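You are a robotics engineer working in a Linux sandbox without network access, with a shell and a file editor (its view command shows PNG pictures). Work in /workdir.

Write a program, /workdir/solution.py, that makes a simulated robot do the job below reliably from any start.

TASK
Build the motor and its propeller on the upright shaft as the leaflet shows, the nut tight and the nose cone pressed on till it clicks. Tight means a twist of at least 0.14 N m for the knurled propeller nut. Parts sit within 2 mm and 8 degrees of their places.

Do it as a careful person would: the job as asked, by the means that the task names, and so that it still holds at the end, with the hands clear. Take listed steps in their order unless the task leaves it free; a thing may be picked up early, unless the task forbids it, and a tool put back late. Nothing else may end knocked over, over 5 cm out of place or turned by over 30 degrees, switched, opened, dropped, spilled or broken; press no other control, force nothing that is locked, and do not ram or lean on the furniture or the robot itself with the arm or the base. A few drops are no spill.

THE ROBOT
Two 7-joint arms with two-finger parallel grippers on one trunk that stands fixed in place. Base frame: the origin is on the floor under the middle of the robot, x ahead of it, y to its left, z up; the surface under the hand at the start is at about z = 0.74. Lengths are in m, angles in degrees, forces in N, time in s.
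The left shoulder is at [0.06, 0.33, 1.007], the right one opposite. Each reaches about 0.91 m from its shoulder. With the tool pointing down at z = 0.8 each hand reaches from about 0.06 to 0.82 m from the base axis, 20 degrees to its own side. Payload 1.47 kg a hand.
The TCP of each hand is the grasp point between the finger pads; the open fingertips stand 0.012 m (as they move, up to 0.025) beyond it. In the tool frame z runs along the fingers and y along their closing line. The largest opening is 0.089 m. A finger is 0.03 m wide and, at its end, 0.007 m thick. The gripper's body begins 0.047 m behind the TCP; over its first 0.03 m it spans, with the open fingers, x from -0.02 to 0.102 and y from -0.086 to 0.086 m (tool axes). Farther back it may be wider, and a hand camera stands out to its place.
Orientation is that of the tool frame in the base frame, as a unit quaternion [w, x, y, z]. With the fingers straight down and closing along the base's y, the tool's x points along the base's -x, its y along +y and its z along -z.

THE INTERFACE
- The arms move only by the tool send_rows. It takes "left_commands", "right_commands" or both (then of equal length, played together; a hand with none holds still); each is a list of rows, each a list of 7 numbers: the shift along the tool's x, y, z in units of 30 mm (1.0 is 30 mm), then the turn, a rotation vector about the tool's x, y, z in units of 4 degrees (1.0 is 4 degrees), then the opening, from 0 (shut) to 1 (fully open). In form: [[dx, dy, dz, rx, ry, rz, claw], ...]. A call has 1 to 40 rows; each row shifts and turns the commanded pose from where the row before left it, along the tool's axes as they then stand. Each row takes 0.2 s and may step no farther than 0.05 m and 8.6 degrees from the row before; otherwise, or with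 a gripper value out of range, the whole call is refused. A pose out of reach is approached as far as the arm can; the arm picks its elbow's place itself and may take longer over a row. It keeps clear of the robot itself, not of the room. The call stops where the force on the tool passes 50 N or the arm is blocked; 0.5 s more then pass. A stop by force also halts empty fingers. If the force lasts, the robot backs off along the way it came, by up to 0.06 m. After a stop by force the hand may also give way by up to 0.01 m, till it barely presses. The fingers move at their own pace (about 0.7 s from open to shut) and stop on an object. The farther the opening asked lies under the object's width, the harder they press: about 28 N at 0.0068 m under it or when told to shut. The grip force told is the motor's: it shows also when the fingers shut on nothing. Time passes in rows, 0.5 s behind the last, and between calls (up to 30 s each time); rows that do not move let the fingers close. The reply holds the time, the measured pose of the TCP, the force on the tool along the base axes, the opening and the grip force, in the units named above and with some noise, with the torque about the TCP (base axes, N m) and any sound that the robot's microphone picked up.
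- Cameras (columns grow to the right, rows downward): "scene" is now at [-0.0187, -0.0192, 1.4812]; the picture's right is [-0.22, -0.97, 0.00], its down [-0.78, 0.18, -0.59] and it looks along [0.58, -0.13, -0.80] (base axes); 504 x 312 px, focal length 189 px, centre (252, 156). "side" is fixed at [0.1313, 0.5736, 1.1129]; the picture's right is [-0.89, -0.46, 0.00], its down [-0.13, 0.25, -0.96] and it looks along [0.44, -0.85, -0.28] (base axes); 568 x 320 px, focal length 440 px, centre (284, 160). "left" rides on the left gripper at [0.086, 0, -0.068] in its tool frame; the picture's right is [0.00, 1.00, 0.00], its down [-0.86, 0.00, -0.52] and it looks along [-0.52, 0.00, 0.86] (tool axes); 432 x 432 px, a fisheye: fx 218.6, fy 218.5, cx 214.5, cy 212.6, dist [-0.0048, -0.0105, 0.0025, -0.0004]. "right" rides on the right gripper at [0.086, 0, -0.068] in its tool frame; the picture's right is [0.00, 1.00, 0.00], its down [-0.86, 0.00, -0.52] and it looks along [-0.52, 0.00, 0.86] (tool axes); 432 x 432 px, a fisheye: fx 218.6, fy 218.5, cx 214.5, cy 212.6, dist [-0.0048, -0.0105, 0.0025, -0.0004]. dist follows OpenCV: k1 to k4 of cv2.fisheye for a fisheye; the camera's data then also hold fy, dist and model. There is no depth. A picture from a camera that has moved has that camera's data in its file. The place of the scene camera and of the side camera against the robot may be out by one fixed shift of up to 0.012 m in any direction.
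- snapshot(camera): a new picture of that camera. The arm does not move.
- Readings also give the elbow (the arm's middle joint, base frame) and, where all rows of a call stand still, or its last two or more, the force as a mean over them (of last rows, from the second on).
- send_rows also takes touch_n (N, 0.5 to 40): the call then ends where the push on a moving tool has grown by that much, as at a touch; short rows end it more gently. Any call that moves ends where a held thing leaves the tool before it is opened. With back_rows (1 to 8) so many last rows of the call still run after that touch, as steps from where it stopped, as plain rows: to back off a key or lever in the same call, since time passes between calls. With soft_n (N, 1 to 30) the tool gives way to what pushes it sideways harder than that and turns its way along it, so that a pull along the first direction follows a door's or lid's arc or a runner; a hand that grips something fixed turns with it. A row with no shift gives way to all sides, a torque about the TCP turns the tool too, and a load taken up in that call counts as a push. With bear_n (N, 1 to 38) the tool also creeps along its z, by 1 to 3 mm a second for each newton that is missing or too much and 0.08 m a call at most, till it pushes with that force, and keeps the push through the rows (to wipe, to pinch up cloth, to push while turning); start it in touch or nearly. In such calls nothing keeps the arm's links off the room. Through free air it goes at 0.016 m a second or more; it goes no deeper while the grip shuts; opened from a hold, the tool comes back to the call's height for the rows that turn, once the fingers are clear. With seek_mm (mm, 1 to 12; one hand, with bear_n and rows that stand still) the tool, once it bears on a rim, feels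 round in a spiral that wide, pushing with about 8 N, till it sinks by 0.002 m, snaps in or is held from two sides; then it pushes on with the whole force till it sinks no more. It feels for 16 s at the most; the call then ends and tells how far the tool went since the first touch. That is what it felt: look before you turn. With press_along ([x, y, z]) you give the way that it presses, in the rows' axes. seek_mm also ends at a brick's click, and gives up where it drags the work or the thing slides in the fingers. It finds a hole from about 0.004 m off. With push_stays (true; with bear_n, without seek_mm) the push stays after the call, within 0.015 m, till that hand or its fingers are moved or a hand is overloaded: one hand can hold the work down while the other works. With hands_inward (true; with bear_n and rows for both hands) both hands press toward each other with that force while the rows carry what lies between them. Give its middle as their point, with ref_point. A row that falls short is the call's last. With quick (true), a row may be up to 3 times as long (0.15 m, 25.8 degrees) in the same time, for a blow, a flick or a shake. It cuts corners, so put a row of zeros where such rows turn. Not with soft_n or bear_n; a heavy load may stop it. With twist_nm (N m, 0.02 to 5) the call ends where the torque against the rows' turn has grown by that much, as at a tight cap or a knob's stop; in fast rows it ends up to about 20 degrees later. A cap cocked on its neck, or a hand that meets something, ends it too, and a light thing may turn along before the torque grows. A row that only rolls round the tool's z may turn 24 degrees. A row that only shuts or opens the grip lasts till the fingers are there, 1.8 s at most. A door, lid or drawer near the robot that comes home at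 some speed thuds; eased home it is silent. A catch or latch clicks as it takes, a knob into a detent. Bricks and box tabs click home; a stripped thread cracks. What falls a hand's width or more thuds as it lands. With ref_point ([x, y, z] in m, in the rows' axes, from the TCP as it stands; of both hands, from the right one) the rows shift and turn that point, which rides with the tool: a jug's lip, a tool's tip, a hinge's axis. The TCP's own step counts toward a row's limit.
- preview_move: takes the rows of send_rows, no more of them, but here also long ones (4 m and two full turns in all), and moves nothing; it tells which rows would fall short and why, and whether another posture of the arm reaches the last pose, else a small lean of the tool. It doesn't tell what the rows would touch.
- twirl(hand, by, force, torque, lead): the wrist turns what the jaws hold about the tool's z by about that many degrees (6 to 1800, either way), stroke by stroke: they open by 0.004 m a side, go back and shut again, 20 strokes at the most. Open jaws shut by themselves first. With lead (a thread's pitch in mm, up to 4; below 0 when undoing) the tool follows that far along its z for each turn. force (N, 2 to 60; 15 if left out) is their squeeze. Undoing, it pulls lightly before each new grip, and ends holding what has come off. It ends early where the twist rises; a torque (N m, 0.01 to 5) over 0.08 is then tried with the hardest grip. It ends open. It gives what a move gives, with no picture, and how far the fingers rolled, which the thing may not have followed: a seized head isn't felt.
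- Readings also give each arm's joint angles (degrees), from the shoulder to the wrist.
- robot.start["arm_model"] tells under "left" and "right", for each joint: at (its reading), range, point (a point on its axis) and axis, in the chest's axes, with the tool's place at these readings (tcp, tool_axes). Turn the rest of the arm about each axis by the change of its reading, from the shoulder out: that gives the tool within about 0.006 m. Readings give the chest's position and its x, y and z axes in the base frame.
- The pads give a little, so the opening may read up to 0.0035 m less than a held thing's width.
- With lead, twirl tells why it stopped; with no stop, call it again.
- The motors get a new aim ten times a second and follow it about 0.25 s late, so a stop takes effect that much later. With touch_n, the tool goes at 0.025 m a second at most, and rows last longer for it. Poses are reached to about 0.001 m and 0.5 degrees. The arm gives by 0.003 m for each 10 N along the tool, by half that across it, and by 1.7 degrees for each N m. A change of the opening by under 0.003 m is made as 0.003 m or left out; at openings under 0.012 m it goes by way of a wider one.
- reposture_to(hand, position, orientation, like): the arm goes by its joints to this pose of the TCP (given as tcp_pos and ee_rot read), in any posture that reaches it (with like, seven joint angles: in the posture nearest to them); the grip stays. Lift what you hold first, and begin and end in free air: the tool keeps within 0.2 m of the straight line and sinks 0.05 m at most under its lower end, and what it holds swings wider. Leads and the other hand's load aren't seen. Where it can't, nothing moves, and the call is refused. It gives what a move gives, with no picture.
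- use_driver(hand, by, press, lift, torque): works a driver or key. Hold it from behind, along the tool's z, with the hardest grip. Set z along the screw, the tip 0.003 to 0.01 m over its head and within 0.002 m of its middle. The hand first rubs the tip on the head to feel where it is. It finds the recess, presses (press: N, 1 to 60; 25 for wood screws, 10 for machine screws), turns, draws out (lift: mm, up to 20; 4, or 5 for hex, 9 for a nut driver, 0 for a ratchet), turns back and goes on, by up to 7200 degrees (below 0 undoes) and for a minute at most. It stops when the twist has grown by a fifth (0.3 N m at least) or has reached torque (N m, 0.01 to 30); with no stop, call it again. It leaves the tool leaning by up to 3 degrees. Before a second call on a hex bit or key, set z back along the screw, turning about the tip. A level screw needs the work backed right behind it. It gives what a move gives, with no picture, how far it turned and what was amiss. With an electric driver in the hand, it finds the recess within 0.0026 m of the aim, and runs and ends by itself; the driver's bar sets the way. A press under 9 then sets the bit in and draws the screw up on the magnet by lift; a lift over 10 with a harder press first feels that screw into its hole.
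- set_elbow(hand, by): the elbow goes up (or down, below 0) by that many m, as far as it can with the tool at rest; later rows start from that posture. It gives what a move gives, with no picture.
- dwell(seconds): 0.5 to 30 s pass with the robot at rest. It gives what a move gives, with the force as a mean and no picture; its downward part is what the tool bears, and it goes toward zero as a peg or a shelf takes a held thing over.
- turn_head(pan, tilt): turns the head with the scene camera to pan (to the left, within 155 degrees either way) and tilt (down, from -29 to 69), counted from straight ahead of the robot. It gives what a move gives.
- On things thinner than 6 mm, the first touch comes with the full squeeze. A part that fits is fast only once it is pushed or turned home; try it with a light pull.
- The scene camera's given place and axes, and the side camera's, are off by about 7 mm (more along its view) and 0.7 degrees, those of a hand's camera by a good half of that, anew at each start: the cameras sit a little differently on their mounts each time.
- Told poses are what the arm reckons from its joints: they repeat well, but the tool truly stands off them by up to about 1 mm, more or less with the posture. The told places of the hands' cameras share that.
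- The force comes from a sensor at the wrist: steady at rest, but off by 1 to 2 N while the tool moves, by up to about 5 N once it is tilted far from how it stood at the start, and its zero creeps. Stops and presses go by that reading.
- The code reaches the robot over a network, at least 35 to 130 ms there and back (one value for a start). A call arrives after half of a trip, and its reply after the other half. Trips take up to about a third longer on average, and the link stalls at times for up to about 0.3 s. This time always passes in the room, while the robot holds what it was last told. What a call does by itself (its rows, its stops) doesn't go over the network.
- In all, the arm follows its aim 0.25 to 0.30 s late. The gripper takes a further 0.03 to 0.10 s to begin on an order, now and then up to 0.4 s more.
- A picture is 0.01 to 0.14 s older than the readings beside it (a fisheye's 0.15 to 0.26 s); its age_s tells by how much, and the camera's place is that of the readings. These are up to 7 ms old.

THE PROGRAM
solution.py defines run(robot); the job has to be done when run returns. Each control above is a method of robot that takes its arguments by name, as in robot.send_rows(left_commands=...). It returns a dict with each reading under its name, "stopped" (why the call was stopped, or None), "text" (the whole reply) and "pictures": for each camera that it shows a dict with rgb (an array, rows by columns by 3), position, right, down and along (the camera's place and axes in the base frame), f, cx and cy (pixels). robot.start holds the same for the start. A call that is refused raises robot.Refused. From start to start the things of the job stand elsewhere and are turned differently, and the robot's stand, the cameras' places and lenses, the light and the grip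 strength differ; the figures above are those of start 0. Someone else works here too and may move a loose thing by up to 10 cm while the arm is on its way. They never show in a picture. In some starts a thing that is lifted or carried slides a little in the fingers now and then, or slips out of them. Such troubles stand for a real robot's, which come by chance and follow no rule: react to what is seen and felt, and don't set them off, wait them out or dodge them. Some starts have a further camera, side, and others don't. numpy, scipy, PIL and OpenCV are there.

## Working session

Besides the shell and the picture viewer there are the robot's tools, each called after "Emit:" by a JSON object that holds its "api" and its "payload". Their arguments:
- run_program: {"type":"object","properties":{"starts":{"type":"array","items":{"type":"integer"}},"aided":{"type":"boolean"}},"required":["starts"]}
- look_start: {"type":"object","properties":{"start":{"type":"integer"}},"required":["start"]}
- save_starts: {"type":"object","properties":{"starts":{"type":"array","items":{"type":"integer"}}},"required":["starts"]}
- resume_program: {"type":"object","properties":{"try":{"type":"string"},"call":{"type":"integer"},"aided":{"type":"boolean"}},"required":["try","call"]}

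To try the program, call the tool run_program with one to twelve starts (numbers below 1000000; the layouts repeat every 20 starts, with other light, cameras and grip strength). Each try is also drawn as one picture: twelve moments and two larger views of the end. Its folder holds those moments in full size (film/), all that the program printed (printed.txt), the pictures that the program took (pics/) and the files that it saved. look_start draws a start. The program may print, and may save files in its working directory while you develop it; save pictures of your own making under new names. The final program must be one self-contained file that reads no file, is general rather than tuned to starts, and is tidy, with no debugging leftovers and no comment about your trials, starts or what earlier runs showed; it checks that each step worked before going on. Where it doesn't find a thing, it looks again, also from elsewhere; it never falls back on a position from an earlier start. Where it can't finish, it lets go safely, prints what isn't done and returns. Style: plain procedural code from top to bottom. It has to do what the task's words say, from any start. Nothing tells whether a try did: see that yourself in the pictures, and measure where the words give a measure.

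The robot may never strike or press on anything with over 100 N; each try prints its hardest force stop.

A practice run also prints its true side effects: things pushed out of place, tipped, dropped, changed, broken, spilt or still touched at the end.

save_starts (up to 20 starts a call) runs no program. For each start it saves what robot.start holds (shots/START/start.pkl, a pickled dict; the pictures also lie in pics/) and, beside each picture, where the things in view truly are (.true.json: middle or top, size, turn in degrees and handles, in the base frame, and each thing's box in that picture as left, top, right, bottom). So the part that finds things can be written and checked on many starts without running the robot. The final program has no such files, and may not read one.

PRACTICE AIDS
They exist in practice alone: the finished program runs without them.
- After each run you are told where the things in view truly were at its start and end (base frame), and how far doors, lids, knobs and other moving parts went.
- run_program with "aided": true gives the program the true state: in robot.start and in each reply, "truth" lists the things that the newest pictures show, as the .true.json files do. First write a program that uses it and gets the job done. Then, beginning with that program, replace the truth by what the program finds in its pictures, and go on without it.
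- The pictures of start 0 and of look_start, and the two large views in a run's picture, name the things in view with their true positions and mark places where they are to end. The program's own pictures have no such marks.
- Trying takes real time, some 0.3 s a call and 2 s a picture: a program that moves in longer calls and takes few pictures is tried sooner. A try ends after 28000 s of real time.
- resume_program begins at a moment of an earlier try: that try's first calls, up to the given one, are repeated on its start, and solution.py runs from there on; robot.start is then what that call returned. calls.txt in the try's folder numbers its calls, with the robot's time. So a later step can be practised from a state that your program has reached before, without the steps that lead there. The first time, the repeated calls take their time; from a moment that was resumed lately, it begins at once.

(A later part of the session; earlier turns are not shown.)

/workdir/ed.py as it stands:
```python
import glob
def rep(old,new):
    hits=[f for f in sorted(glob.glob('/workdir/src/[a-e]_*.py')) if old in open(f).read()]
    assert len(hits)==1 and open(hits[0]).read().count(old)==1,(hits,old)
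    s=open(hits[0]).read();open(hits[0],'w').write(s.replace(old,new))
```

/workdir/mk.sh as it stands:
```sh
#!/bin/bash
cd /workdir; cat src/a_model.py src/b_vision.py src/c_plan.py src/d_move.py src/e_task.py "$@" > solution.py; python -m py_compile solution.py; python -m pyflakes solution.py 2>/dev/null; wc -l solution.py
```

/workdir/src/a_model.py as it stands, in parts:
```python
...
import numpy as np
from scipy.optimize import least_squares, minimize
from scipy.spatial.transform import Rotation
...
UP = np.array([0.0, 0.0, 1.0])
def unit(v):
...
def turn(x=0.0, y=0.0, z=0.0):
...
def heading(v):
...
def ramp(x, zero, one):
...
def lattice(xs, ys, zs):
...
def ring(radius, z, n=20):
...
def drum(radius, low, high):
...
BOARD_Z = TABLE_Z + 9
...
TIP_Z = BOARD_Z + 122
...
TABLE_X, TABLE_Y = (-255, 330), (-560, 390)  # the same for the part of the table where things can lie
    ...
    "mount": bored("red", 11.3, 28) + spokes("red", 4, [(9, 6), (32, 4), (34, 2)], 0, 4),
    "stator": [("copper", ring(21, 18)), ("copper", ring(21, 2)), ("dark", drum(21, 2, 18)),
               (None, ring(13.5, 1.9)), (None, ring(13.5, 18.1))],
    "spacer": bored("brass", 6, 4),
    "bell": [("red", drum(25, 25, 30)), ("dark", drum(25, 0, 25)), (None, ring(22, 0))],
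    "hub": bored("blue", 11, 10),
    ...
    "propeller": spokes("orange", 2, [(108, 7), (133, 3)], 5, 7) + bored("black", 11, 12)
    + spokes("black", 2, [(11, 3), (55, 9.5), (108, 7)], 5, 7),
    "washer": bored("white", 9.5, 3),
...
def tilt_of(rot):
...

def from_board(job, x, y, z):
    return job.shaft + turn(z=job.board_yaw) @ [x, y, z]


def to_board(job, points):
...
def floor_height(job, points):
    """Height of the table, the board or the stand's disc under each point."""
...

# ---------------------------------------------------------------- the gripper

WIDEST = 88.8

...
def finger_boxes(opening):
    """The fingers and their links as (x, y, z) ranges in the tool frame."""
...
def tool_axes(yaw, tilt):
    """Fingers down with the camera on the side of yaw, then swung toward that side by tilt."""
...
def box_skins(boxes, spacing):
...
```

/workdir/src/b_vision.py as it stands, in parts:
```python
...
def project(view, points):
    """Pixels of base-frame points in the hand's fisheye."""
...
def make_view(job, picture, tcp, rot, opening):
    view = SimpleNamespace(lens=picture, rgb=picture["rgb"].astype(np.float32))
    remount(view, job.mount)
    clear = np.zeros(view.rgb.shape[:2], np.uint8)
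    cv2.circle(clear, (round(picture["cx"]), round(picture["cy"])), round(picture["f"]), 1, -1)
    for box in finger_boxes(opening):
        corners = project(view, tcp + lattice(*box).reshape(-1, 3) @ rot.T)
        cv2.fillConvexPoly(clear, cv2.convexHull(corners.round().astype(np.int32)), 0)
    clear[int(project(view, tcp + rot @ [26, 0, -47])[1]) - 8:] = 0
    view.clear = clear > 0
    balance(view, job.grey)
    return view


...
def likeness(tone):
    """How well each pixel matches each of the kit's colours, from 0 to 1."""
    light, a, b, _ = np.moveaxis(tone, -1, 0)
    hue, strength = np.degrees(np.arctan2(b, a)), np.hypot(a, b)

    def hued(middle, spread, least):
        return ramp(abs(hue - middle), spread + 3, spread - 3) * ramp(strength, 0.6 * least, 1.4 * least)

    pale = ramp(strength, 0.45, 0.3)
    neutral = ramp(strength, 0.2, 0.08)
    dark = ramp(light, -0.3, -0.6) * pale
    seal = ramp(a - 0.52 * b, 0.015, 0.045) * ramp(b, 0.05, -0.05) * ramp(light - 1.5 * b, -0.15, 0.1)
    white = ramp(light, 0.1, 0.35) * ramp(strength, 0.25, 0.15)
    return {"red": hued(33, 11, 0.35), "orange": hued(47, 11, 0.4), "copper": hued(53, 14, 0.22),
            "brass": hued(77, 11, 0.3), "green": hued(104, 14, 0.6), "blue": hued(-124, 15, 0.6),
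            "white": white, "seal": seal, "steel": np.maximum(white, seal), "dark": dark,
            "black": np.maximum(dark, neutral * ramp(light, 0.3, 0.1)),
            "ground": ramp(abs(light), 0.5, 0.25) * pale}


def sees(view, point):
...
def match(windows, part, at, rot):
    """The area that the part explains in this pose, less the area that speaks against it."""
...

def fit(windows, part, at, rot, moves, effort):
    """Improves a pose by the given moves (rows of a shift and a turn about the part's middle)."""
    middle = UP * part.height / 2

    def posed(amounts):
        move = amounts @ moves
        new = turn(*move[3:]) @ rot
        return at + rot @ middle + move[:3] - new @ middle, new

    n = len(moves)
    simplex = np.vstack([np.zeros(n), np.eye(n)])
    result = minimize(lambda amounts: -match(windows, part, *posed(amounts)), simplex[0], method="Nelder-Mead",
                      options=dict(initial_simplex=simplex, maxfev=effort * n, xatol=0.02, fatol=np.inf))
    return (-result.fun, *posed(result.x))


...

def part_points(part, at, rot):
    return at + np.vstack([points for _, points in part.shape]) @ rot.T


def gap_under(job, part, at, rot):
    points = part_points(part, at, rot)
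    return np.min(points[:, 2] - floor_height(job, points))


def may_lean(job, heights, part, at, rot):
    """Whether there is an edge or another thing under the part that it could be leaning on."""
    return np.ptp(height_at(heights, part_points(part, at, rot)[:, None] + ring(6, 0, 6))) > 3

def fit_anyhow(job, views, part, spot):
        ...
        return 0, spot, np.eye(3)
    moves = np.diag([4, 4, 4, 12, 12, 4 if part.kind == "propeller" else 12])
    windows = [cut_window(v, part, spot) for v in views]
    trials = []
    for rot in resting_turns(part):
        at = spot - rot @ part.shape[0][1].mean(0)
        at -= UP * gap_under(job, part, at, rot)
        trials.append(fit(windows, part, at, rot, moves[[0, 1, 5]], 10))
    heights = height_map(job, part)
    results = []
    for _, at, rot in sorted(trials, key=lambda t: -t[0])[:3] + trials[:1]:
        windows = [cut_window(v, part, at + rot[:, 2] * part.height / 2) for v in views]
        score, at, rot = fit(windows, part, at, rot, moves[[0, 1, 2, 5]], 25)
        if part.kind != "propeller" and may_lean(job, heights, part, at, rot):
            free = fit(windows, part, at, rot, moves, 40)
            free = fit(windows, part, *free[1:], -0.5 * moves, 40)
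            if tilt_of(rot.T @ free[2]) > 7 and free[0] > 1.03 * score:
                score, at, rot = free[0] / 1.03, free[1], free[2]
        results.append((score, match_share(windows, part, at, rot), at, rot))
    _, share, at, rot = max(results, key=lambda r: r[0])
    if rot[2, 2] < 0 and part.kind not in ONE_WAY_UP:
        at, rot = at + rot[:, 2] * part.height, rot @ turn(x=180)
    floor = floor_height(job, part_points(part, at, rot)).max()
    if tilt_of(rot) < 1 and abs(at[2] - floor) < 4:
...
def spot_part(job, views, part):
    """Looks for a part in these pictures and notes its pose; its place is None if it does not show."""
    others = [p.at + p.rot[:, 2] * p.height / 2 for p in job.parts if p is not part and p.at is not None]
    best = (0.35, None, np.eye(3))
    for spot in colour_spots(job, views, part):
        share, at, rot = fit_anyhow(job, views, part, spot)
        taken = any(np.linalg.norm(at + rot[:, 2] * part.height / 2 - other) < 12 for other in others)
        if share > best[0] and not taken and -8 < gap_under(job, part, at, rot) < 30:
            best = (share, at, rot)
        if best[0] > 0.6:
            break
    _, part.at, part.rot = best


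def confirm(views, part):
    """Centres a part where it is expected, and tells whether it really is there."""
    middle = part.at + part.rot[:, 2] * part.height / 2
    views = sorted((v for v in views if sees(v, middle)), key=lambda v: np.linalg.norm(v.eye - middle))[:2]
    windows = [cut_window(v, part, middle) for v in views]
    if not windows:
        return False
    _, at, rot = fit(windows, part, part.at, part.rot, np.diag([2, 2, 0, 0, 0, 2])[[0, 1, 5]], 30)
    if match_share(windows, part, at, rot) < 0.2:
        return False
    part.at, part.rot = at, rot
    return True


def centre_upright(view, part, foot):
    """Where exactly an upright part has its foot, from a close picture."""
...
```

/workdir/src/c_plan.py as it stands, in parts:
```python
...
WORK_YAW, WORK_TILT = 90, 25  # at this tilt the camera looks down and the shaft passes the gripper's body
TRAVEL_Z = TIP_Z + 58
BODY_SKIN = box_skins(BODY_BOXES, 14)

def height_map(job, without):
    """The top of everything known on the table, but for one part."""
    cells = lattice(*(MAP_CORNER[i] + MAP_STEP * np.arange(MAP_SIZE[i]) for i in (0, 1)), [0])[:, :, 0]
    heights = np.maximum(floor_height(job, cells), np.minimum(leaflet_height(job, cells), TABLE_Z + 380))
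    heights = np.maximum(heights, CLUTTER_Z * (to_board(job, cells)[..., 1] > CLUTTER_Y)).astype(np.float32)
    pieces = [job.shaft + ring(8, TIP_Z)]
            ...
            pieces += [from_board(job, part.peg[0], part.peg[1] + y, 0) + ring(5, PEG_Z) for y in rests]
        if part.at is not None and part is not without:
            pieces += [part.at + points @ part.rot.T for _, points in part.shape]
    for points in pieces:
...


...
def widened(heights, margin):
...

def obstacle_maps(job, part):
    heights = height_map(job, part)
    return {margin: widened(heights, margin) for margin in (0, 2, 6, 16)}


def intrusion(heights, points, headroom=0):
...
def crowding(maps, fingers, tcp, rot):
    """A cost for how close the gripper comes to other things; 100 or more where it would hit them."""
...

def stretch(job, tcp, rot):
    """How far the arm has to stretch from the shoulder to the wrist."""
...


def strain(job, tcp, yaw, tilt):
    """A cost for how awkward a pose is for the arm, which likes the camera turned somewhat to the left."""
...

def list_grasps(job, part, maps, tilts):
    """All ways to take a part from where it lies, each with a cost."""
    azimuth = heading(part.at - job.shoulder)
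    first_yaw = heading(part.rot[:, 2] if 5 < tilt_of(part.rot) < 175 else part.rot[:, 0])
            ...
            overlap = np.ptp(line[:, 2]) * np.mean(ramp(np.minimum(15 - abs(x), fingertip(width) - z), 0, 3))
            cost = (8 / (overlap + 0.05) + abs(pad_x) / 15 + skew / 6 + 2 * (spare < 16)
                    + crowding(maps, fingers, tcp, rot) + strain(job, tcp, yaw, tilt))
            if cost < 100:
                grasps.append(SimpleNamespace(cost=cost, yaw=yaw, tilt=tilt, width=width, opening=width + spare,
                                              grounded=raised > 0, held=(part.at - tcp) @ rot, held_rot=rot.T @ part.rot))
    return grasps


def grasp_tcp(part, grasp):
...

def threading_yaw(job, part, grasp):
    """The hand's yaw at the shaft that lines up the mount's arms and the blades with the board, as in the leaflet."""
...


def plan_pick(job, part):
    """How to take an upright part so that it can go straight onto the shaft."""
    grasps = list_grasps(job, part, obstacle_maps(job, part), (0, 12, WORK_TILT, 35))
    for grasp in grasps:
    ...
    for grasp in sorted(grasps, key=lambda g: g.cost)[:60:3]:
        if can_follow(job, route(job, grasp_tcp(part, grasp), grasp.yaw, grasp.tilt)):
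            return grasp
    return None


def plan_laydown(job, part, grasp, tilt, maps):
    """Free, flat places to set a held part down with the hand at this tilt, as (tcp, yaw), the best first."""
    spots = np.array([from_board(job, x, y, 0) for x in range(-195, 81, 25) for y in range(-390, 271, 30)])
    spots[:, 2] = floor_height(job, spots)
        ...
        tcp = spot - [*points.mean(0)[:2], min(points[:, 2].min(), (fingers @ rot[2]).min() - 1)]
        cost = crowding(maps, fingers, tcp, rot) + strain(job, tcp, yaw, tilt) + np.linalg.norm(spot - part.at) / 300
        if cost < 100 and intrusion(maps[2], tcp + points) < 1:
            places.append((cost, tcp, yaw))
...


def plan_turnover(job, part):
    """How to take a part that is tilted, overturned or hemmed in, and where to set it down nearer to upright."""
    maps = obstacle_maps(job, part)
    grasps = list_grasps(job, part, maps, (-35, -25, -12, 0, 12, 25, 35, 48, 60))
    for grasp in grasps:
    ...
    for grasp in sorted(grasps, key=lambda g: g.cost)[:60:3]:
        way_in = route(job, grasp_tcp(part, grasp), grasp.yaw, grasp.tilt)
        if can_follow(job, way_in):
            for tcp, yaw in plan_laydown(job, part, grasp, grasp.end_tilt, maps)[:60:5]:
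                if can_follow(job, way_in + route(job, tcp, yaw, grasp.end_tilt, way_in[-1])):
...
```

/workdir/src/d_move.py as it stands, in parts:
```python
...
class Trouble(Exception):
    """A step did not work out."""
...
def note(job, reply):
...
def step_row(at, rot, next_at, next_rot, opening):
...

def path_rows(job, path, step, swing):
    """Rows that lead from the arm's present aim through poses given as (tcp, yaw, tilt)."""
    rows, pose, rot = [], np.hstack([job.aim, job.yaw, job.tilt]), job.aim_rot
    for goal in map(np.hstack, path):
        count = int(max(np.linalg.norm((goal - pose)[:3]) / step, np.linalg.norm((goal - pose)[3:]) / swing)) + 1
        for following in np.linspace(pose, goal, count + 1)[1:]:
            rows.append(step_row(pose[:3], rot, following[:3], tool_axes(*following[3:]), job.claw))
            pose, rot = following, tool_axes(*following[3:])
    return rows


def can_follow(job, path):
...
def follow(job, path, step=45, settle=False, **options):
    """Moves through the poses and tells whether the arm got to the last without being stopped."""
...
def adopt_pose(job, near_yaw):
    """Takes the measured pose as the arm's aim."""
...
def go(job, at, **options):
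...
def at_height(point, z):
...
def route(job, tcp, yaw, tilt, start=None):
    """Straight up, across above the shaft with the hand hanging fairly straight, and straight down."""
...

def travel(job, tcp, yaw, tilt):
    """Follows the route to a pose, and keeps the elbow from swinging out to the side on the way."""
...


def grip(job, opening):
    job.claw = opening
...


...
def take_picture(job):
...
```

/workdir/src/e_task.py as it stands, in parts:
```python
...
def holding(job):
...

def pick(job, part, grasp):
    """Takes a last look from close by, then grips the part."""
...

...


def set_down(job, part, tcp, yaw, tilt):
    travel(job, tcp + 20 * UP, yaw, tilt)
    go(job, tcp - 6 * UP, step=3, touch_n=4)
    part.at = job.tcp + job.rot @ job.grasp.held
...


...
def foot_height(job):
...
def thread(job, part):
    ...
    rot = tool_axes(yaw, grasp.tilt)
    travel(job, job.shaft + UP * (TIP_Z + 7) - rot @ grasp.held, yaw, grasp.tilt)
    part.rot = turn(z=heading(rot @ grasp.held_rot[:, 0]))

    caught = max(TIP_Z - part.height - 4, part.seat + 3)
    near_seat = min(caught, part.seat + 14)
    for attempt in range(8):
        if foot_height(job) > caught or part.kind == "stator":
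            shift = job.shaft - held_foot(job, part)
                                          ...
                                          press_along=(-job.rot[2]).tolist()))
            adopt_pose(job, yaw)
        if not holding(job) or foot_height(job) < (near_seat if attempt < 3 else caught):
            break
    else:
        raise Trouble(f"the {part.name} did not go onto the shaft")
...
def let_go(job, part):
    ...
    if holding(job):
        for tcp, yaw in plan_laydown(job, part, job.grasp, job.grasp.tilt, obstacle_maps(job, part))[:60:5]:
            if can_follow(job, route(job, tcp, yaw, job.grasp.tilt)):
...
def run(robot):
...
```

View /workdir/v/a.png

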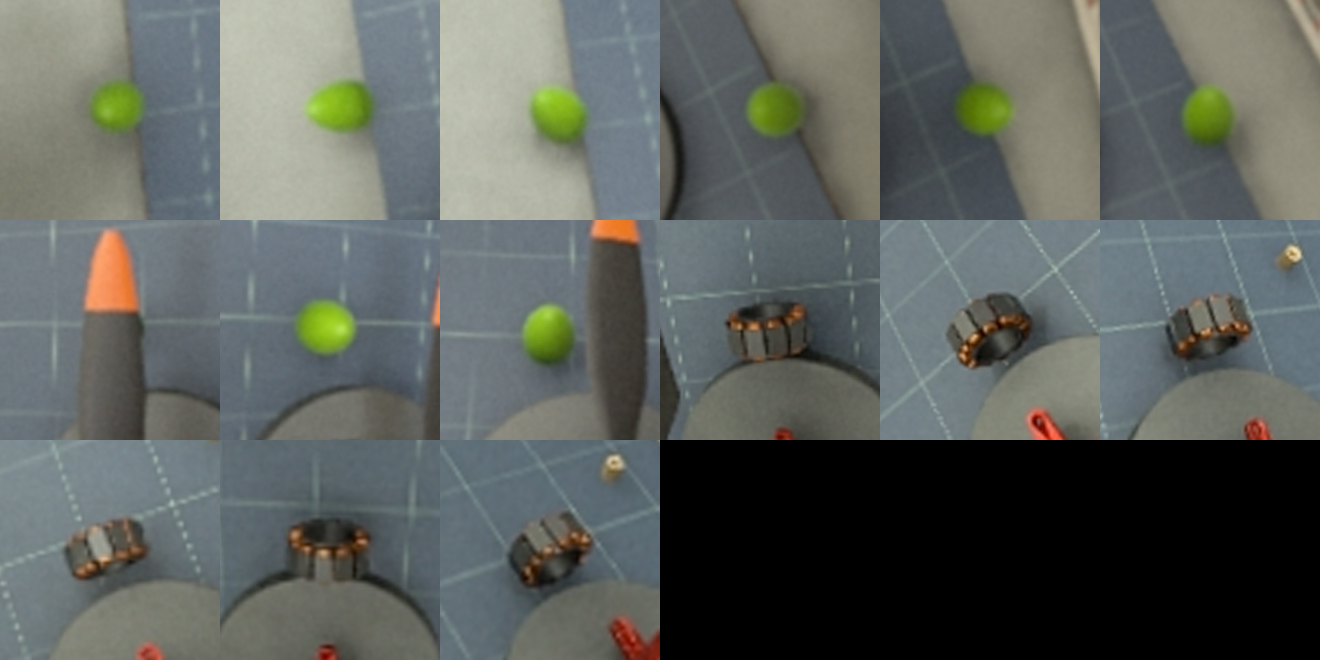

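```bash
cd /workdir && python - <<'EOF'
from ed import rep
# --- model
rep('''[("copper", ring(21, 18)), ("copper", ring(21, 2)), ("dark", drum(21, 2, 18)),
               (None, ring(13.5, 1.9)), (None, ring(13.5, 18.1))]''','''[("copper", drum(20.3, 17, 19)), ("copper", drum(20.3, 1, 3)), ("iron", drum(21.3, 3, 17)),
               (None, ring(13.5, 1)), (None, ring(13.5, 19))]''')
rep('("dark", drum(25, 0, 25))','("iron", drum(25, 0, 25))')
rep('[(11, 3), (55, 9.5), (108, 7)]','[(11, 3), (33, 7), (55, 9.5), (82, 9), (108, 7)]')
rep('''"dark": dark,
''','''"iron": np.maximum(dark, 0.7 * neutral),
''')
rep('''def from_board(job, x, y, z):''','''def middle_of(part):
    return part.at + part.rot[:, 2] * part.height / 2


def part_points(part, at, rot):
    return at + np.vstack([points for _, points in part.shape]) @ rot.T


def from_board(job, x, y, z):''')
rep('''def part_points(part, at, rot):
    return at + np.vstack([points for _, points in part.shape]) @ rot.T


def gap_under(job, part, at, rot):
    points = part_points(part, at, rot)
    return np.min(points[:, 2] - floor_height(job, points))


''','')
rep('''

# ---------------------------------------------------------------- the gripper''','''

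def gap_under(job, part, at, rot):
    points = part_points(part, at, rot)
    return np.min(points[:, 2] - floor_height(job, points))


# ---------------------------------------------------------------- the gripper''')
# --- vision
rep('''    for box in finger_boxes(opening):
        corners = project(view, tcp + lattice(*box).reshape(-1, 3) @ rot.T)
        cv2.fillConvexPoly(clear, cv2.convexHull(corners.round().astype(np.int32)), 0)
''','''    in_the_way = [tcp + lattice(*box).reshape(-1, 3) @ rot.T for box in finger_boxes(opening)]
    if job.grasp is None:
        in_the_way += [p.at + points @ p.rot.T for p in job.parts if p.done for _, points in p.shape]
    for points in in_the_way:
        cv2.fillConvexPoly(clear, cv2.convexHull(project(view, points).round().astype(np.int32)), 0)
''')
rep('''def fit(windows, part, at, rot, moves, effort):
    """Improves a pose by the given moves (rows of a shift and a turn about the part's middle)."""
''','''def fit(windows, part, at, rot, moves, effort, sunk=lambda at, rot: 0):
    """Improves a pose by the given moves (rows of a shift and a turn about the part's middle)."""
''')
rep('''    n = len(moves)
''','''    def cost(amounts):
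        return len(windows) * part.width * sunk(*posed(amounts)) - match(windows, part, *posed(amounts))

    n = len(moves)
''')
rep('''minimize(lambda amounts: -match(windows, part, *posed(amounts)), simplex[0], method="Nelder-Mead",''','''minimize(cost, simplex[0], method="Nelder-Mead", bounds=[(-8, 8)] * n,''')
rep('''    heights = height_map(job, part)
    results = []
''','''
    def sunk(at, rot):
        return max(0, -2 - gap_under(job, part, at, rot))

    heights = height_map(job, part)
    results = []
''')
rep('moves[[0, 1, 2, 5]], 25)','moves[[0, 1, 2, 5]], 25, sunk)')
rep('at, rot, moves, 40)','at, rot, moves, 40, sunk)')
rep('-0.5 * moves, 40)','-0.5 * moves, 40, sunk)')
rep('''others = [p.at + p.rot[:, 2] * p.height / 2 for p''','''others = [middle_of(p) for p''')
rep('''    middle = part.at + part.rot[:, 2] * part.height / 2
    views = sorted''','''    middle = middle_of(part)
    views = sorted''')
# --- planning
rep('''def height_map(job, without):
    """The top of everything known on the table, but for one part."""''','''def height_map(job, without, blades=True):
    """The top of everything known on the table, but for one part and, if so told, the mounted propeller."""''')
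rep('''        if part.at is not None and part is not without:
''','''        if part.at is not None and part is not without and (blades or not is_roof(part)):
''')
rep('''def height_map(''','''def is_roof(part):
    return part.kind == "propeller" and part.done


def height_map(''')
rep('''def obstacle_maps(job, part):
    heights = height_map(job, part)
''','''def obstacle_maps(job, part, blades=True):
    heights = height_map(job, part, blades)
''')
rep('''def stretch(job, tcp, rot):''','''def way_past_blades(job, points, sideways):
    """How far these points have to shift before they can rise past the mounted propeller; None if they can't."""
    for roof in filter(is_roof, job.parts):
        for shift in range(0, 81, 8):
            x, y, z = ((points + shift * sideways - middle_of(roof)) @ roof.rot).T
            z = z[(abs(x) < 142) & (abs(y) < 17)]
            if np.any(abs(z) < 14):
                return None
            if np.all(z > 0):
                return shift * sideways
        return None
    return 0 * sideways


def stretch(job, tcp, rot):''')
rep('''def list_grasps(job, part, maps, tilts):
    """All ways to take a part from where it lies, each with a cost."""
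''','''def list_grasps(job, part, tilts):
    """All ways to take a part from where it lies, each with a cost."""
    maps, outline = obstacle_maps(job, part, blades=False), part_points(part, part.at, part.rot)
''')
rep('''            cost = (8 / (overlap + 0.05) + abs(pad_x) / 15 + skew / 6 + 2 * (spare < 16)
                    + crowding(maps, fingers, tcp, rot) + strain(job, tcp, yaw, tilt))
            if cost < 100:
                grasps.append(SimpleNamespace(cost=cost, yaw=yaw, tilt=tilt, width=width, opening=width + spare,
                                              grounded=raised > 0, held=(part.at - tcp) @ rot, held_rot=rot.T @ part.rot))
''','''            aside = way_past_blades(job, np.vstack([outline, tcp + np.vstack([fingers, BODY_SKIN]) @ rot.T]),
                                    -np.sign(tilt - 1) * turn(z=yaw)[:, 0])
            if aside is None:
                continue
            cost = (8 / (overlap + 0.05) + abs(pad_x) / 15 + skew / 6 + 2 * (spare < 16) + np.linalg.norm(aside) / 20
                    + max(crowding(maps, fingers, tcp + s * aside, rot) for s in np.linspace(0, 1, 1 + 4 * aside.any()))
                    + strain(job, tcp + aside, yaw, tilt))
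            if cost < 100:
                grasps.append(SimpleNamespace(cost=cost, yaw=yaw, tilt=tilt, width=width, opening=width + spare,
                                              aside=aside, grounded=raised > 0,
                                              held=(part.at - tcp) @ rot, held_rot=rot.T @ part.rot))
''')
rep('list_grasps(job, part, obstacle_maps(job, part), (0, 12, WORK_TILT, 35))','list_grasps(job, part, (0, 12, WORK_TILT, 35))')
rep('''        if can_follow(job, route(job, grasp_tcp(part, grasp), grasp.yaw, grasp.tilt)):
            return grasp''','''        if can_follow(job, way_to(job, part, grasp)):
            return grasp''')
rep('''def threading_yaw(''','''def way_to(job, part, grasp):
    tcp = grasp_tcp(part, grasp)
    return route(job, tcp + grasp.aside, grasp.yaw, grasp.tilt) + [(tcp, grasp.yaw, grasp.tilt)]


def threading_yaw(''')
rep('''        way_in = route(job, grasp_tcp(part, grasp), grasp.yaw, grasp.tilt)
''','''        way_in = way_to(job, part, grasp)
''')
rep('''    maps = obstacle_maps(job, part)
    grasps = list_grasps(job, part, maps, (-35''','''    grasps = list_grasps(job, part, (-35''')
rep('plan_laydown(job, part, grasp, grasp.end_tilt, maps)','plan_laydown(job, part, grasp, grasp.end_tilt)')
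rep('plan_laydown(job, part, job.grasp, job.grasp.tilt, obstacle_maps(job, part))','plan_laydown(job, part, job.grasp, job.grasp.tilt)')
rep('''def plan_laydown(job, part, grasp, tilt, maps):
    """Free, flat places to set a held part down with the hand at this tilt, as (tcp, yaw), the best first."""
''','''def plan_laydown(job, part, grasp, tilt):
    """Free, flat places to set a held part down with the hand at this tilt, as (tcp, yaw), the best first."""
    maps = obstacle_maps(job, part)
''')
rep('''        cost = crowding(maps, fingers, tcp, rot) + strain(job, tcp, yaw, tilt) + np.linalg.norm(spot - part.at) / 300
''','''        cost = (crowding(maps, fingers, tcp, rot) + strain(job, tcp, yaw, tilt) + np.linalg.norm(spot - part.at) / 200
                + 3 * ramp(to_board(job, spot)[0], TABLE_X[0] + 170, TABLE_X[0] + 60))
''')
rep('''def plan_turnover(''','''def lowest_heights(job, part, poses):
    """How low the TCP can stay along these poses with the hand and the part in it clear of everything."""
    heights = np.maximum(widened(height_map(job, part), 18), BOARD_Z + 30)
    skin = np.vstack([BODY_SKIN, box_skins(finger_boxes(job.grasp.width), 8),
                      part_points(part, job.grasp.held, job.grasp.held_rot)])
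    needed = [intrusion(heights, at_height(pose, 0) + skin @ tool_axes(*pose[3:]).T, 12) for pose in poses]
    needed = np.minimum(maximum_filter1d(needed, 3), TRAVEL_Z + 30)
    return np.minimum(np.maximum.accumulate(needed), np.maximum.accumulate(needed[::-1])[::-1])


def plan_turnover(''')
rep('from scipy.optimize','from scipy.ndimage import maximum_filter1d\nfrom scipy.optimize')
# --- moving
rep('''def path_rows(job, path, step, swing):
    """Rows that lead from the arm's present aim through poses given as (tcp, yaw, tilt)."""
    rows, pose, rot = [], np.hstack([job.aim, job.yaw, job.tilt]), job.aim_rot
    for goal in map(np.hstack, path):
        count = int(max(np.linalg.norm((goal - pose)[:3]) / step, np.linalg.norm((goal - pose)[3:]) / swing)) + 1
        for following in np.linspace(pose, goal, count + 1)[1:]:
            rows.append(step_row(pose[:3], rot, following[:3], tool_axes(*following[3:]), job.claw))
            pose, rot = following, tool_axes(*following[3:])
    return rows
''','''def in_steps(job, path, step, swing):
    """From the arm's present aim through poses given as (tcp, yaw, tilt), in steps of x, y, z, yaw and tilt."""
    poses = [np.hstack([job.aim, job.yaw, job.tilt])]
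    for goal in map(np.hstack, path):
        gap = goal - poses[-1]
        count = int(max(np.linalg.norm(gap[:3]) / step, np.linalg.norm(gap[3:]) / swing)) + 1
        poses += list(np.linspace(poses[-1], goal, count + 1)[1:])
    return np.array(poses)


def path_rows(job, path, step, swing):
    poses = [(job.aim, job.aim_rot)] + [(p[:3], tool_axes(*p[3:])) for p in in_steps(job, path, step, swing)[1:]]
    return [step_row(*a, *b, job.claw) for a, b in zip(poses, poses[1:])]
''')
s=open('src/d_move.py').read()
i,j=s.index('def travel('),s.index('def grip(')
s=s[:i]+'''def follow_legs(job, legs, step):
    """Moves through free air leg by leg, and keeps the elbow from swinging out to the side."""
    for leg in legs:
        if not follow(job, leg, step, settle=leg is legs[-1]):
            raise Trouble(job.stopped or "the arm fell short of where it was sent")
        if job.elbow[1] < job.shoulder[1] - 100 and abs(job.joints[2]) > 25:
            note(job, job.robot.set_elbow(hand="right", by=0.15))
            adopt_pose(job, job.yaw)


def travel(job, tcp, yaw, tilt):
    follow_legs(job, [[pose] for pose in route(job, tcp, yaw, tilt)], 45)


def carry(job, part, tcp, yaw, tilt):
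    """Takes the held part to a pose, calmly and no higher than need be."""
    poses = in_steps(job, [(at_height(at, job.aim[2]), *angles) for at, *angles in route(job, tcp, yaw, tilt)], 18, 5)
    poses[:, 2] = lowest_heights(job, part, poses)
    path = [(pose[:3], *pose[3:]) for pose in poses] + [(tcp, yaw, tilt)]
    follow_legs(job, [path[first:first + 12] for first in range(0, len(path), 12)], 20)


'''+s[j:]
open('src/d_move.py','w').write(s)
# --- task
s=open('src/e_task.py').read()
i,j=s.index('def pick('),s.index('def set_down(')
s=s[:i]+'''def last_look(job, part):
    """Makes sure from close by that the part is still there, unless the hand or the propeller hides it."""
    view, planned = take_picture(job), part.at
    sight = unit(view.eye - planned)
    if not sees(view, middle_of(part)):
        return
    if not confirm([view], part) or np.linalg.norm(np.cross(part.at - planned, sight)) > 6:
        raise Trouble(f"the {part.name} is no longer where it was")
    if sight[2] < 0.75:
        part.at = planned
    elif tilt_of(part.rot) < 5:
        part.at = centre_upright(view, part, part.at)


def pick(job, part, grasp):
    """Grips a part and lifts it off; one that lies under the propeller is reached and drawn out from the side."""
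    job.claw = WIDEST
    above = part_points(part, part.at, part.rot)[:, 2].max() + 42
    travel(job, at_height(grasp_tcp(part, grasp) + grasp.aside, max(above, TRAVEL_Z)), grasp.yaw, grasp.tilt)
    job.claw = grasp.opening
    go(job, at_height(job.aim, above), settle=True)
    last_look(job, part)

    goal = grasp_tcp(part, grasp)
    way_in = [at_height(goal + grasp.aside, job.aim[2] - 6), goal + grasp.aside + 3 * UP, goal + 3 * UP,
              goal - UP * grasp.grounded]
    follow(job, [(at, job.yaw, job.tilt) for at in way_in], step=4, touch_n=5)
    reached = np.linalg.norm(job.tcp - goal) < 3.5
    if reached:
        grip(job, 0)
        if abs(job.opening - grasp.width + 1) < (2.2 if tilt_of(part.rot) < 5 else 6):
            grasp.held = (part.at - job.tcp) @ job.rot * [1, 0, 1]
            job.grasp = grasp
        else:
            grip(job, grasp.opening)
    lifted = job.aim + 4 * UP
    way_out = [lifted, at_height(goal + grasp.aside, lifted[2])] if grasp.aside.any() else [lifted + 11 * UP]
    follow(job, [(at, job.yaw, job.tilt) for at in way_out], step=5)
    if job.grasp is None:
        job.failed_yaws.append(grasp.yaw)
    if not holding(job):
        raise Trouble(f"the {part.name} was not gripped properly" if reached else f"the way to the {part.name} is blocked")


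'''+s[j:]
open('src/e_task.py','w').write(s)
import subprocess;subprocess.run('sed -i s/blocked_yaws/failed_yaws/g src/*.py',shell=True)
rep('    travel(job, tcp + 20 * UP, yaw, tilt)\n','    carry(job, part, tcp + 20 * UP, yaw, tilt)\n')
rep('''    travel(job, job.shaft + UP * (TIP_Z + 7) - rot @ grasp.held, yaw, grasp.tilt)
    part.rot = turn(z=heading(rot @ grasp.held_rot[:, 0]))
''','''    over_tip = job.shaft + UP * (TIP_Z + 7) - rot @ grasp.held
    try:
        carry(job, part, over_tip, yaw, grasp.tilt)
    except Trouble:
        may_be_on_shaft = not holding(job) and np.linalg.norm((job.tcp - over_tip)[:2]) < 25
        if not may_be_on_shaft:
            raise
    part.rot = turn(z=heading(rot @ grasp.held_rot[:, 0]))
''')
rep('''    for attempt in range(8):
        if foot_height(job) > caught or''','''    for attempt in range(9):
        if not holding(job) or foot_height(job) < (near_seat if attempt < 4 else caught):
            break
        if foot_height(job) > caught or''')
rep('''            adopt_pose(job, yaw)
        if not holding(job) or foot_height(job) < (near_seat if attempt < 3 else caught):
            break
''','''            adopt_pose(job, yaw)
''')
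EOF
python t7.py 2>&1 | head -30; ./mk.sh src/z_dev.py
```

```text
[ 380. -193.  761.] 24 []
   [ 384.7  -193.56  757.  ] 0.75 [ 382.48 -192.69  762.2 ] 12 -1.2
[ 612. -277.  766.] 0 []
   [ 613.14 -275.88  766.  ] 0.72 [ 611.97 -277.01  766.  ] 0 0.0
[518. -53. 766.] 0 []
   [516.15 -52.58 766.  ] 0.7 [518.76 -52.34 766.  ] 0 0.0
[ 589. -165.  770.] 90 []
   [ 505.61 -314.83  759.  ] -0.3 [ 506.24 -360.86  769.96] 77 -1.4
   [ 589.41 -164.71  759.  ] 0.45 [ 588.51 -164.69  770.11] 90 0.1
   [ 664.35 -119.61  759.  ] -0.51 [ 749.51 -142.55  775.64] 38 16.1
[ 589. -165.  770.] 90 []
   [ 505.92 -545.83  759.  ] -0.13 [ 505.19 -524.27  768.07] 90 -2.0
   [ 505.61 -314.83  759.  ] -0.22 [ 505.11 -362.28  769.39] 70 -1.9
   [ 589.41 -167.71  759.  ] 0.36 [ 588.23 -165.78  772.  ] 90 2.0
   [433.   138.08 750.  ] -0.11 [478.01 133.05 760.78] 90 -0.3
   [ 916.93 -551.27  750.  ] 0.08 [ 913.72 -563.95  760.61] 90 -0.4
   [334.   137.94 750.  ] -0.5 [262.   201.94 793.01] 90 32.0
   [ 916.98 -590.27  750.  ] -0.05 [ 943.66 -614.01  779.91] 90 18.9
   [397.   138.03 750.  ] -0.64 [333.   210.03 793.04] 90 32.0
1343 solution.py
```

```bash
cd /workdir && ls && wc -l src/* && cat mk.sh sm.sh && cat src/a_model.py
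```

```text
__pycache__
an1.py
an2.py
an3.py
an4.py
an5.py
an6.py
an7.py
an8.py
an9.py
cal008.pkl
calobs.pkl
caltrue.pkl
colours.pkl
e1.py
e2.py
e3.py
e4.py
e5.py
e6.py
e7.py
e8.py
ed.py
jobs.pkl
lib0.py
lib1.py
mk.sh
o.py
p1.py
pics
post.py
runs
shots
sm.sh
solution.py
src
start0
t1.py
t2.py
t3.py
t4.py
t5.py
t6.py
t7.py
t8.py
tl.py
v
vl.py
  194 src/a_model.py
  373 src/b_vision.py
  223 src/c_plan.py
  159 src/d_move.py
  314 src/e_task.py
    3 src/y_res.py
   11 src/y_torque.py
   80 src/z_dev.py
 1357 total
#!/bin/bash
cd /workdir; cat src/a_model.py src/b_vision.py src/c_plan.py src/d_move.py src/e_task.py "$@" > solution.py; python -m py_compile solution.py; python -m pyflakes solution.py 2>/dev/null; wc -l solution.py
#!/bin/bash
# short summary of a run
for d in /workdir/runs/$1_start*; do echo "#### $(basename $d) $(tail -1 $d/printed.txt | cut -c1-120)"; grep -v preview $d/log.txt | grep -E 'TROUBLE|Traceback|Error|left the tool|REFUSED|plan_turnover|seat False|thud' | sed 's/F \[[^]]*\]//; s/J \[[^]]*\] E\[[^]]*\]//' | cut -c1-${2:-170} | head -${3:-14}; done
"""Builds the motor and its propeller on the upright shaft, with the right arm and its hand camera.

Lengths are in mm and angles in degrees; only the calls to the robot use metres.
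"""
from itertools import product
from types import SimpleNamespace

import cv2
import numpy as np
from scipy.ndimage import maximum_filter1d
from scipy.optimize import least_squares, minimize
from scipy.spatial.transform import Rotation


# ---------------------------------------------------------------- geometry

UP = np.array([0.0, 0.0, 1.0])


def unit(v):
    return v / np.linalg.norm(v, axis=-1, keepdims=True)


def turn(x=0.0, y=0.0, z=0.0):
    return cv2.Rodrigues(np.radians([x, y, z]).astype(float))[0]


def wrap(angle, period=360):
    return (angle + period / 2) % period - period / 2


def heading(v):
    return np.degrees(np.arctan2(v[1], v[0]))


def ramp(x, zero, one):
    return np.clip((x - zero) / (one - zero), 0, 1)


def lattice(xs, ys, zs):
    return np.stack(np.meshgrid(xs, ys, zs, indexing="ij"), -1).astype(float)


def ring(radius, z, n=20):
    a = np.arange(n) * 2 * np.pi / n
    return np.c_[radius * np.cos(a), radius * np.sin(a), np.full(n, float(z))]


def drum(radius, low, high):
    return np.vstack([ring(radius, low), ring(radius, high)])


def spokes(colour, count, outline, low, high):
    """Evenly spaced arms; the outline lists (radius, half width)."""
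    points = np.array([[r, side * w, z] for r, w in outline for side in (-1, 1) for z in (low, high)])
    return [(colour, points @ turn(z=360 * i / count).T) for i in range(count)]


def bored(colour, radius, height):
    return [(colour, drum(radius, 0, height)), ("hole", ring(3, 0)), ("hole", ring(3, height))]


# ---------------------------------------------------------------- the kit

TABLE_Z = 740
BOARD_Z = TABLE_Z + 9
PEG_Z = DISC_Z = BOARD_Z + 12
COLLAR_Z = BOARD_Z + 26
TIP_Z = BOARD_Z + 122
DISC_RADIUS = 66
BOARD_X, BOARD_Y = (-145, 125), (-330, 330)  # the board's edges, from the shaft
TABLE_X, TABLE_Y = (-255, 330), (-560, 390)  # the same for the part of the table where things can lie

# What each part looks like: convex pieces round its axis, the first in its telling colour.
SHAPES = {
    "bearing": [("seal", ring(6.5, 6)), ("seal", ring(6.5, 0)), ("steel", drum(8, 0, 6)),
                (None, ring(3.5, -0.1)), (None, ring(3.5, 6.1))],
    "mount": bored("red", 11.3, 28) + spokes("red", 4, [(9, 6), (32, 4), (34, 2)], 0, 4),
    "stator": [("copper", drum(20.3, 17, 19)), ("copper", drum(20.3, 1, 3)), ("iron", drum(21.3, 3, 17)),
               (None, ring(13.5, 1)), (None, ring(13.5, 19))],
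    "spacer": bored("brass", 6, 4),
    "bell": [("red", drum(25, 25, 30)), ("iron", drum(25, 0, 25)), (None, ring(22, 0))],
    "hub": bored("blue", 11, 10),
    "backplate": bored("white", 21, 4),
    "propeller": spokes("orange", 2, [(108, 7), (133, 3)], 5, 7) + bored("black", 11, 12)
    + spokes("black", 2, [(11, 3), (33, 7), (55, 9.5), (82, 9), (108, 7)], 5, 7),
    "washer": bored("white", 9.5, 3),
    "nut": bored("brass", 12.5, 14),
    "cone": [("green", np.vstack([ring(r, z) for r, z in
                                  [(13, 0), (13, 10), (12.2, 16), (10, 22), (7.8, 27), (4.9, 31), (2, 34)]]))],
}

# In the leaflet's order: name, shape, width, height, height of its seat over the collar, the band of its wall
# that can be gripped, how far over its foot the pads should end, and its peg on the board (None: it lies loose).
STEPS = [
    ("lower bearing", "bearing", 16, 6, 0, (0, 6), -2, (75, 130)),
    ("cross mount", "mount", 22.6, 28, 2, (10, 28), 14, None),
    ("stator", "stator", 42, 20, 6, (2, 18), 9, None),
    ("upper bearing", "bearing", 16, 6, 26, (0, 6), -1, (75, 190)),
    ("spacer", "spacer", 12, 4, 32, (0, 4), -2, (75, 250)),
    ("bell", "bell", 50, 30, 11, (0, 30), 12, None),
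    ("drive hub", "hub", 22, 10, 41, (0, 10), 0, (75, -130)),
    ("backplate", "backplate", 42, 4, 51, (0, 4), -2, (-5, -155)),
    ("propeller", "propeller", 22, 12, 55, (0, 12), 0, (-85, -180)),
    ("washer", "washer", 19, 3, 67, (0, 3), -2, (75, -190)),
    ("nut", "nut", 25, 14, 77, (0, 14), 2, (75, -250)),
    ("nose cone", "cone", 27, 34, 88, (0, 10), 2, None),
]
NUT_TRAVEL, NUT_PITCH, NUT_TORQUE = 6, 1.0, 0.2
CONE_TRAVEL = 2
ONE_WAY_UP = ("mount", "bell", "cone")
LYING_TILT = {"mount": 121, "stator": 90, "bell": 90, "hub": 90, "nut": 90, "cone": 106}


def list_parts():
    """A part's pose is the middle of its foot (at) and its axes (rot)."""
    return [SimpleNamespace(name=name, kind=kind, shape=SHAPES[kind], width=width, height=height, band=band,
                            seat=COLLAR_Z + seat, pad_end=pad_end, peg=peg, at=None, rot=np.eye(3), done=False)
            for name, kind, width, height, seat, band, pad_end, peg in STEPS]


def tilt_of(rot):
    return np.degrees(np.arccos(np.clip(rot[2, 2], -1, 1)))


def middle_of(part):
    return part.at + part.rot[:, 2] * part.height / 2


def part_points(part, at, rot):
    return at + np.vstack([points for _, points in part.shape]) @ rot.T


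def from_board(job, x, y, z):
    return job.shaft + turn(z=job.board_yaw) @ [x, y, z]


def to_board(job, points):
    return (points - job.shaft) @ turn(z=job.board_yaw)


def floor_height(job, points):
    """Height of the table, the board or the stand's disc under each point."""
    x, y, _ = np.moveaxis(to_board(job, points), -1, 0)
    on_board = (x > BOARD_X[0]) & (x < BOARD_X[1]) & (y > BOARD_Y[0]) & (y < BOARD_Y[1])
    return np.where(np.hypot(x, y) < DISC_RADIUS, DISC_Z, np.where(on_board, BOARD_Z, TABLE_Z))


def gap_under(job, part, at, rot):
    points = part_points(part, at, rot)
    return np.min(points[:, 2] - floor_height(job, points))


# ---------------------------------------------------------------- the gripper

WIDEST = 88.8


def fingertip(opening):
    """How far the fingertips stand beyond the TCP."""
    return np.interp(opening, [0, 16, 27, 40, 49, 67, WIDEST], [24.3, 25.2, 25.2, 24.4, 23.2, 19.9, 12.4])


def finger_boxes(opening):
    """The fingers and their links as (x, y, z) ranges in the tool frame."""
    tip, half = fingertip(opening), opening / 2
    boxes = [((-15, 15), (half, half + 7), (tip - 11, tip)),
             ((-15, 15), (half, half + 13), (tip - 45, tip - 11)),
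             ((-13, 13), (half, half + 28), (tip - 58, tip - 45)),
             ((-13, 13), (half / 2, min(half + 50, 86)), (tip - 90, tip - 58))]
    return boxes + [(x, (-y[1], -y[0]), z) for x, y, z in boxes]


BODY_BOXES = [((-26, 26), (-52, 52), (-85, -47)),
              ((-38, 38), (-52, 52), (-185, -85)),
              ((-56, -33), (-17, 17), (-120, -83)),
              ((38, 110), (-18, 18), (-130, -88)),
              ((75, 103), (-18, 18), (-88, -68)),
              ((-75, 75), (-75, 75), (-300, -200))]


def tool_axes(yaw, tilt):
    """Fingers down with the camera on the side of yaw, then swung toward that side by tilt."""
    return turn(z=yaw) @ turn(y=-tilt) @ np.diag([1.0, -1.0, -1.0])


def box_skins(boxes, spacing):
    skins = []
    for box in boxes:
        points = lattice(*(np.linspace(a, b, int((b - a) / spacing) + 2) for a, b in box))
        outside = np.ones(points.shape[:3], bool)
        outside[1:-1, 1:-1, 1:-1] = False
        skins.append(points[outside])
    return np.vstack(skins)
```

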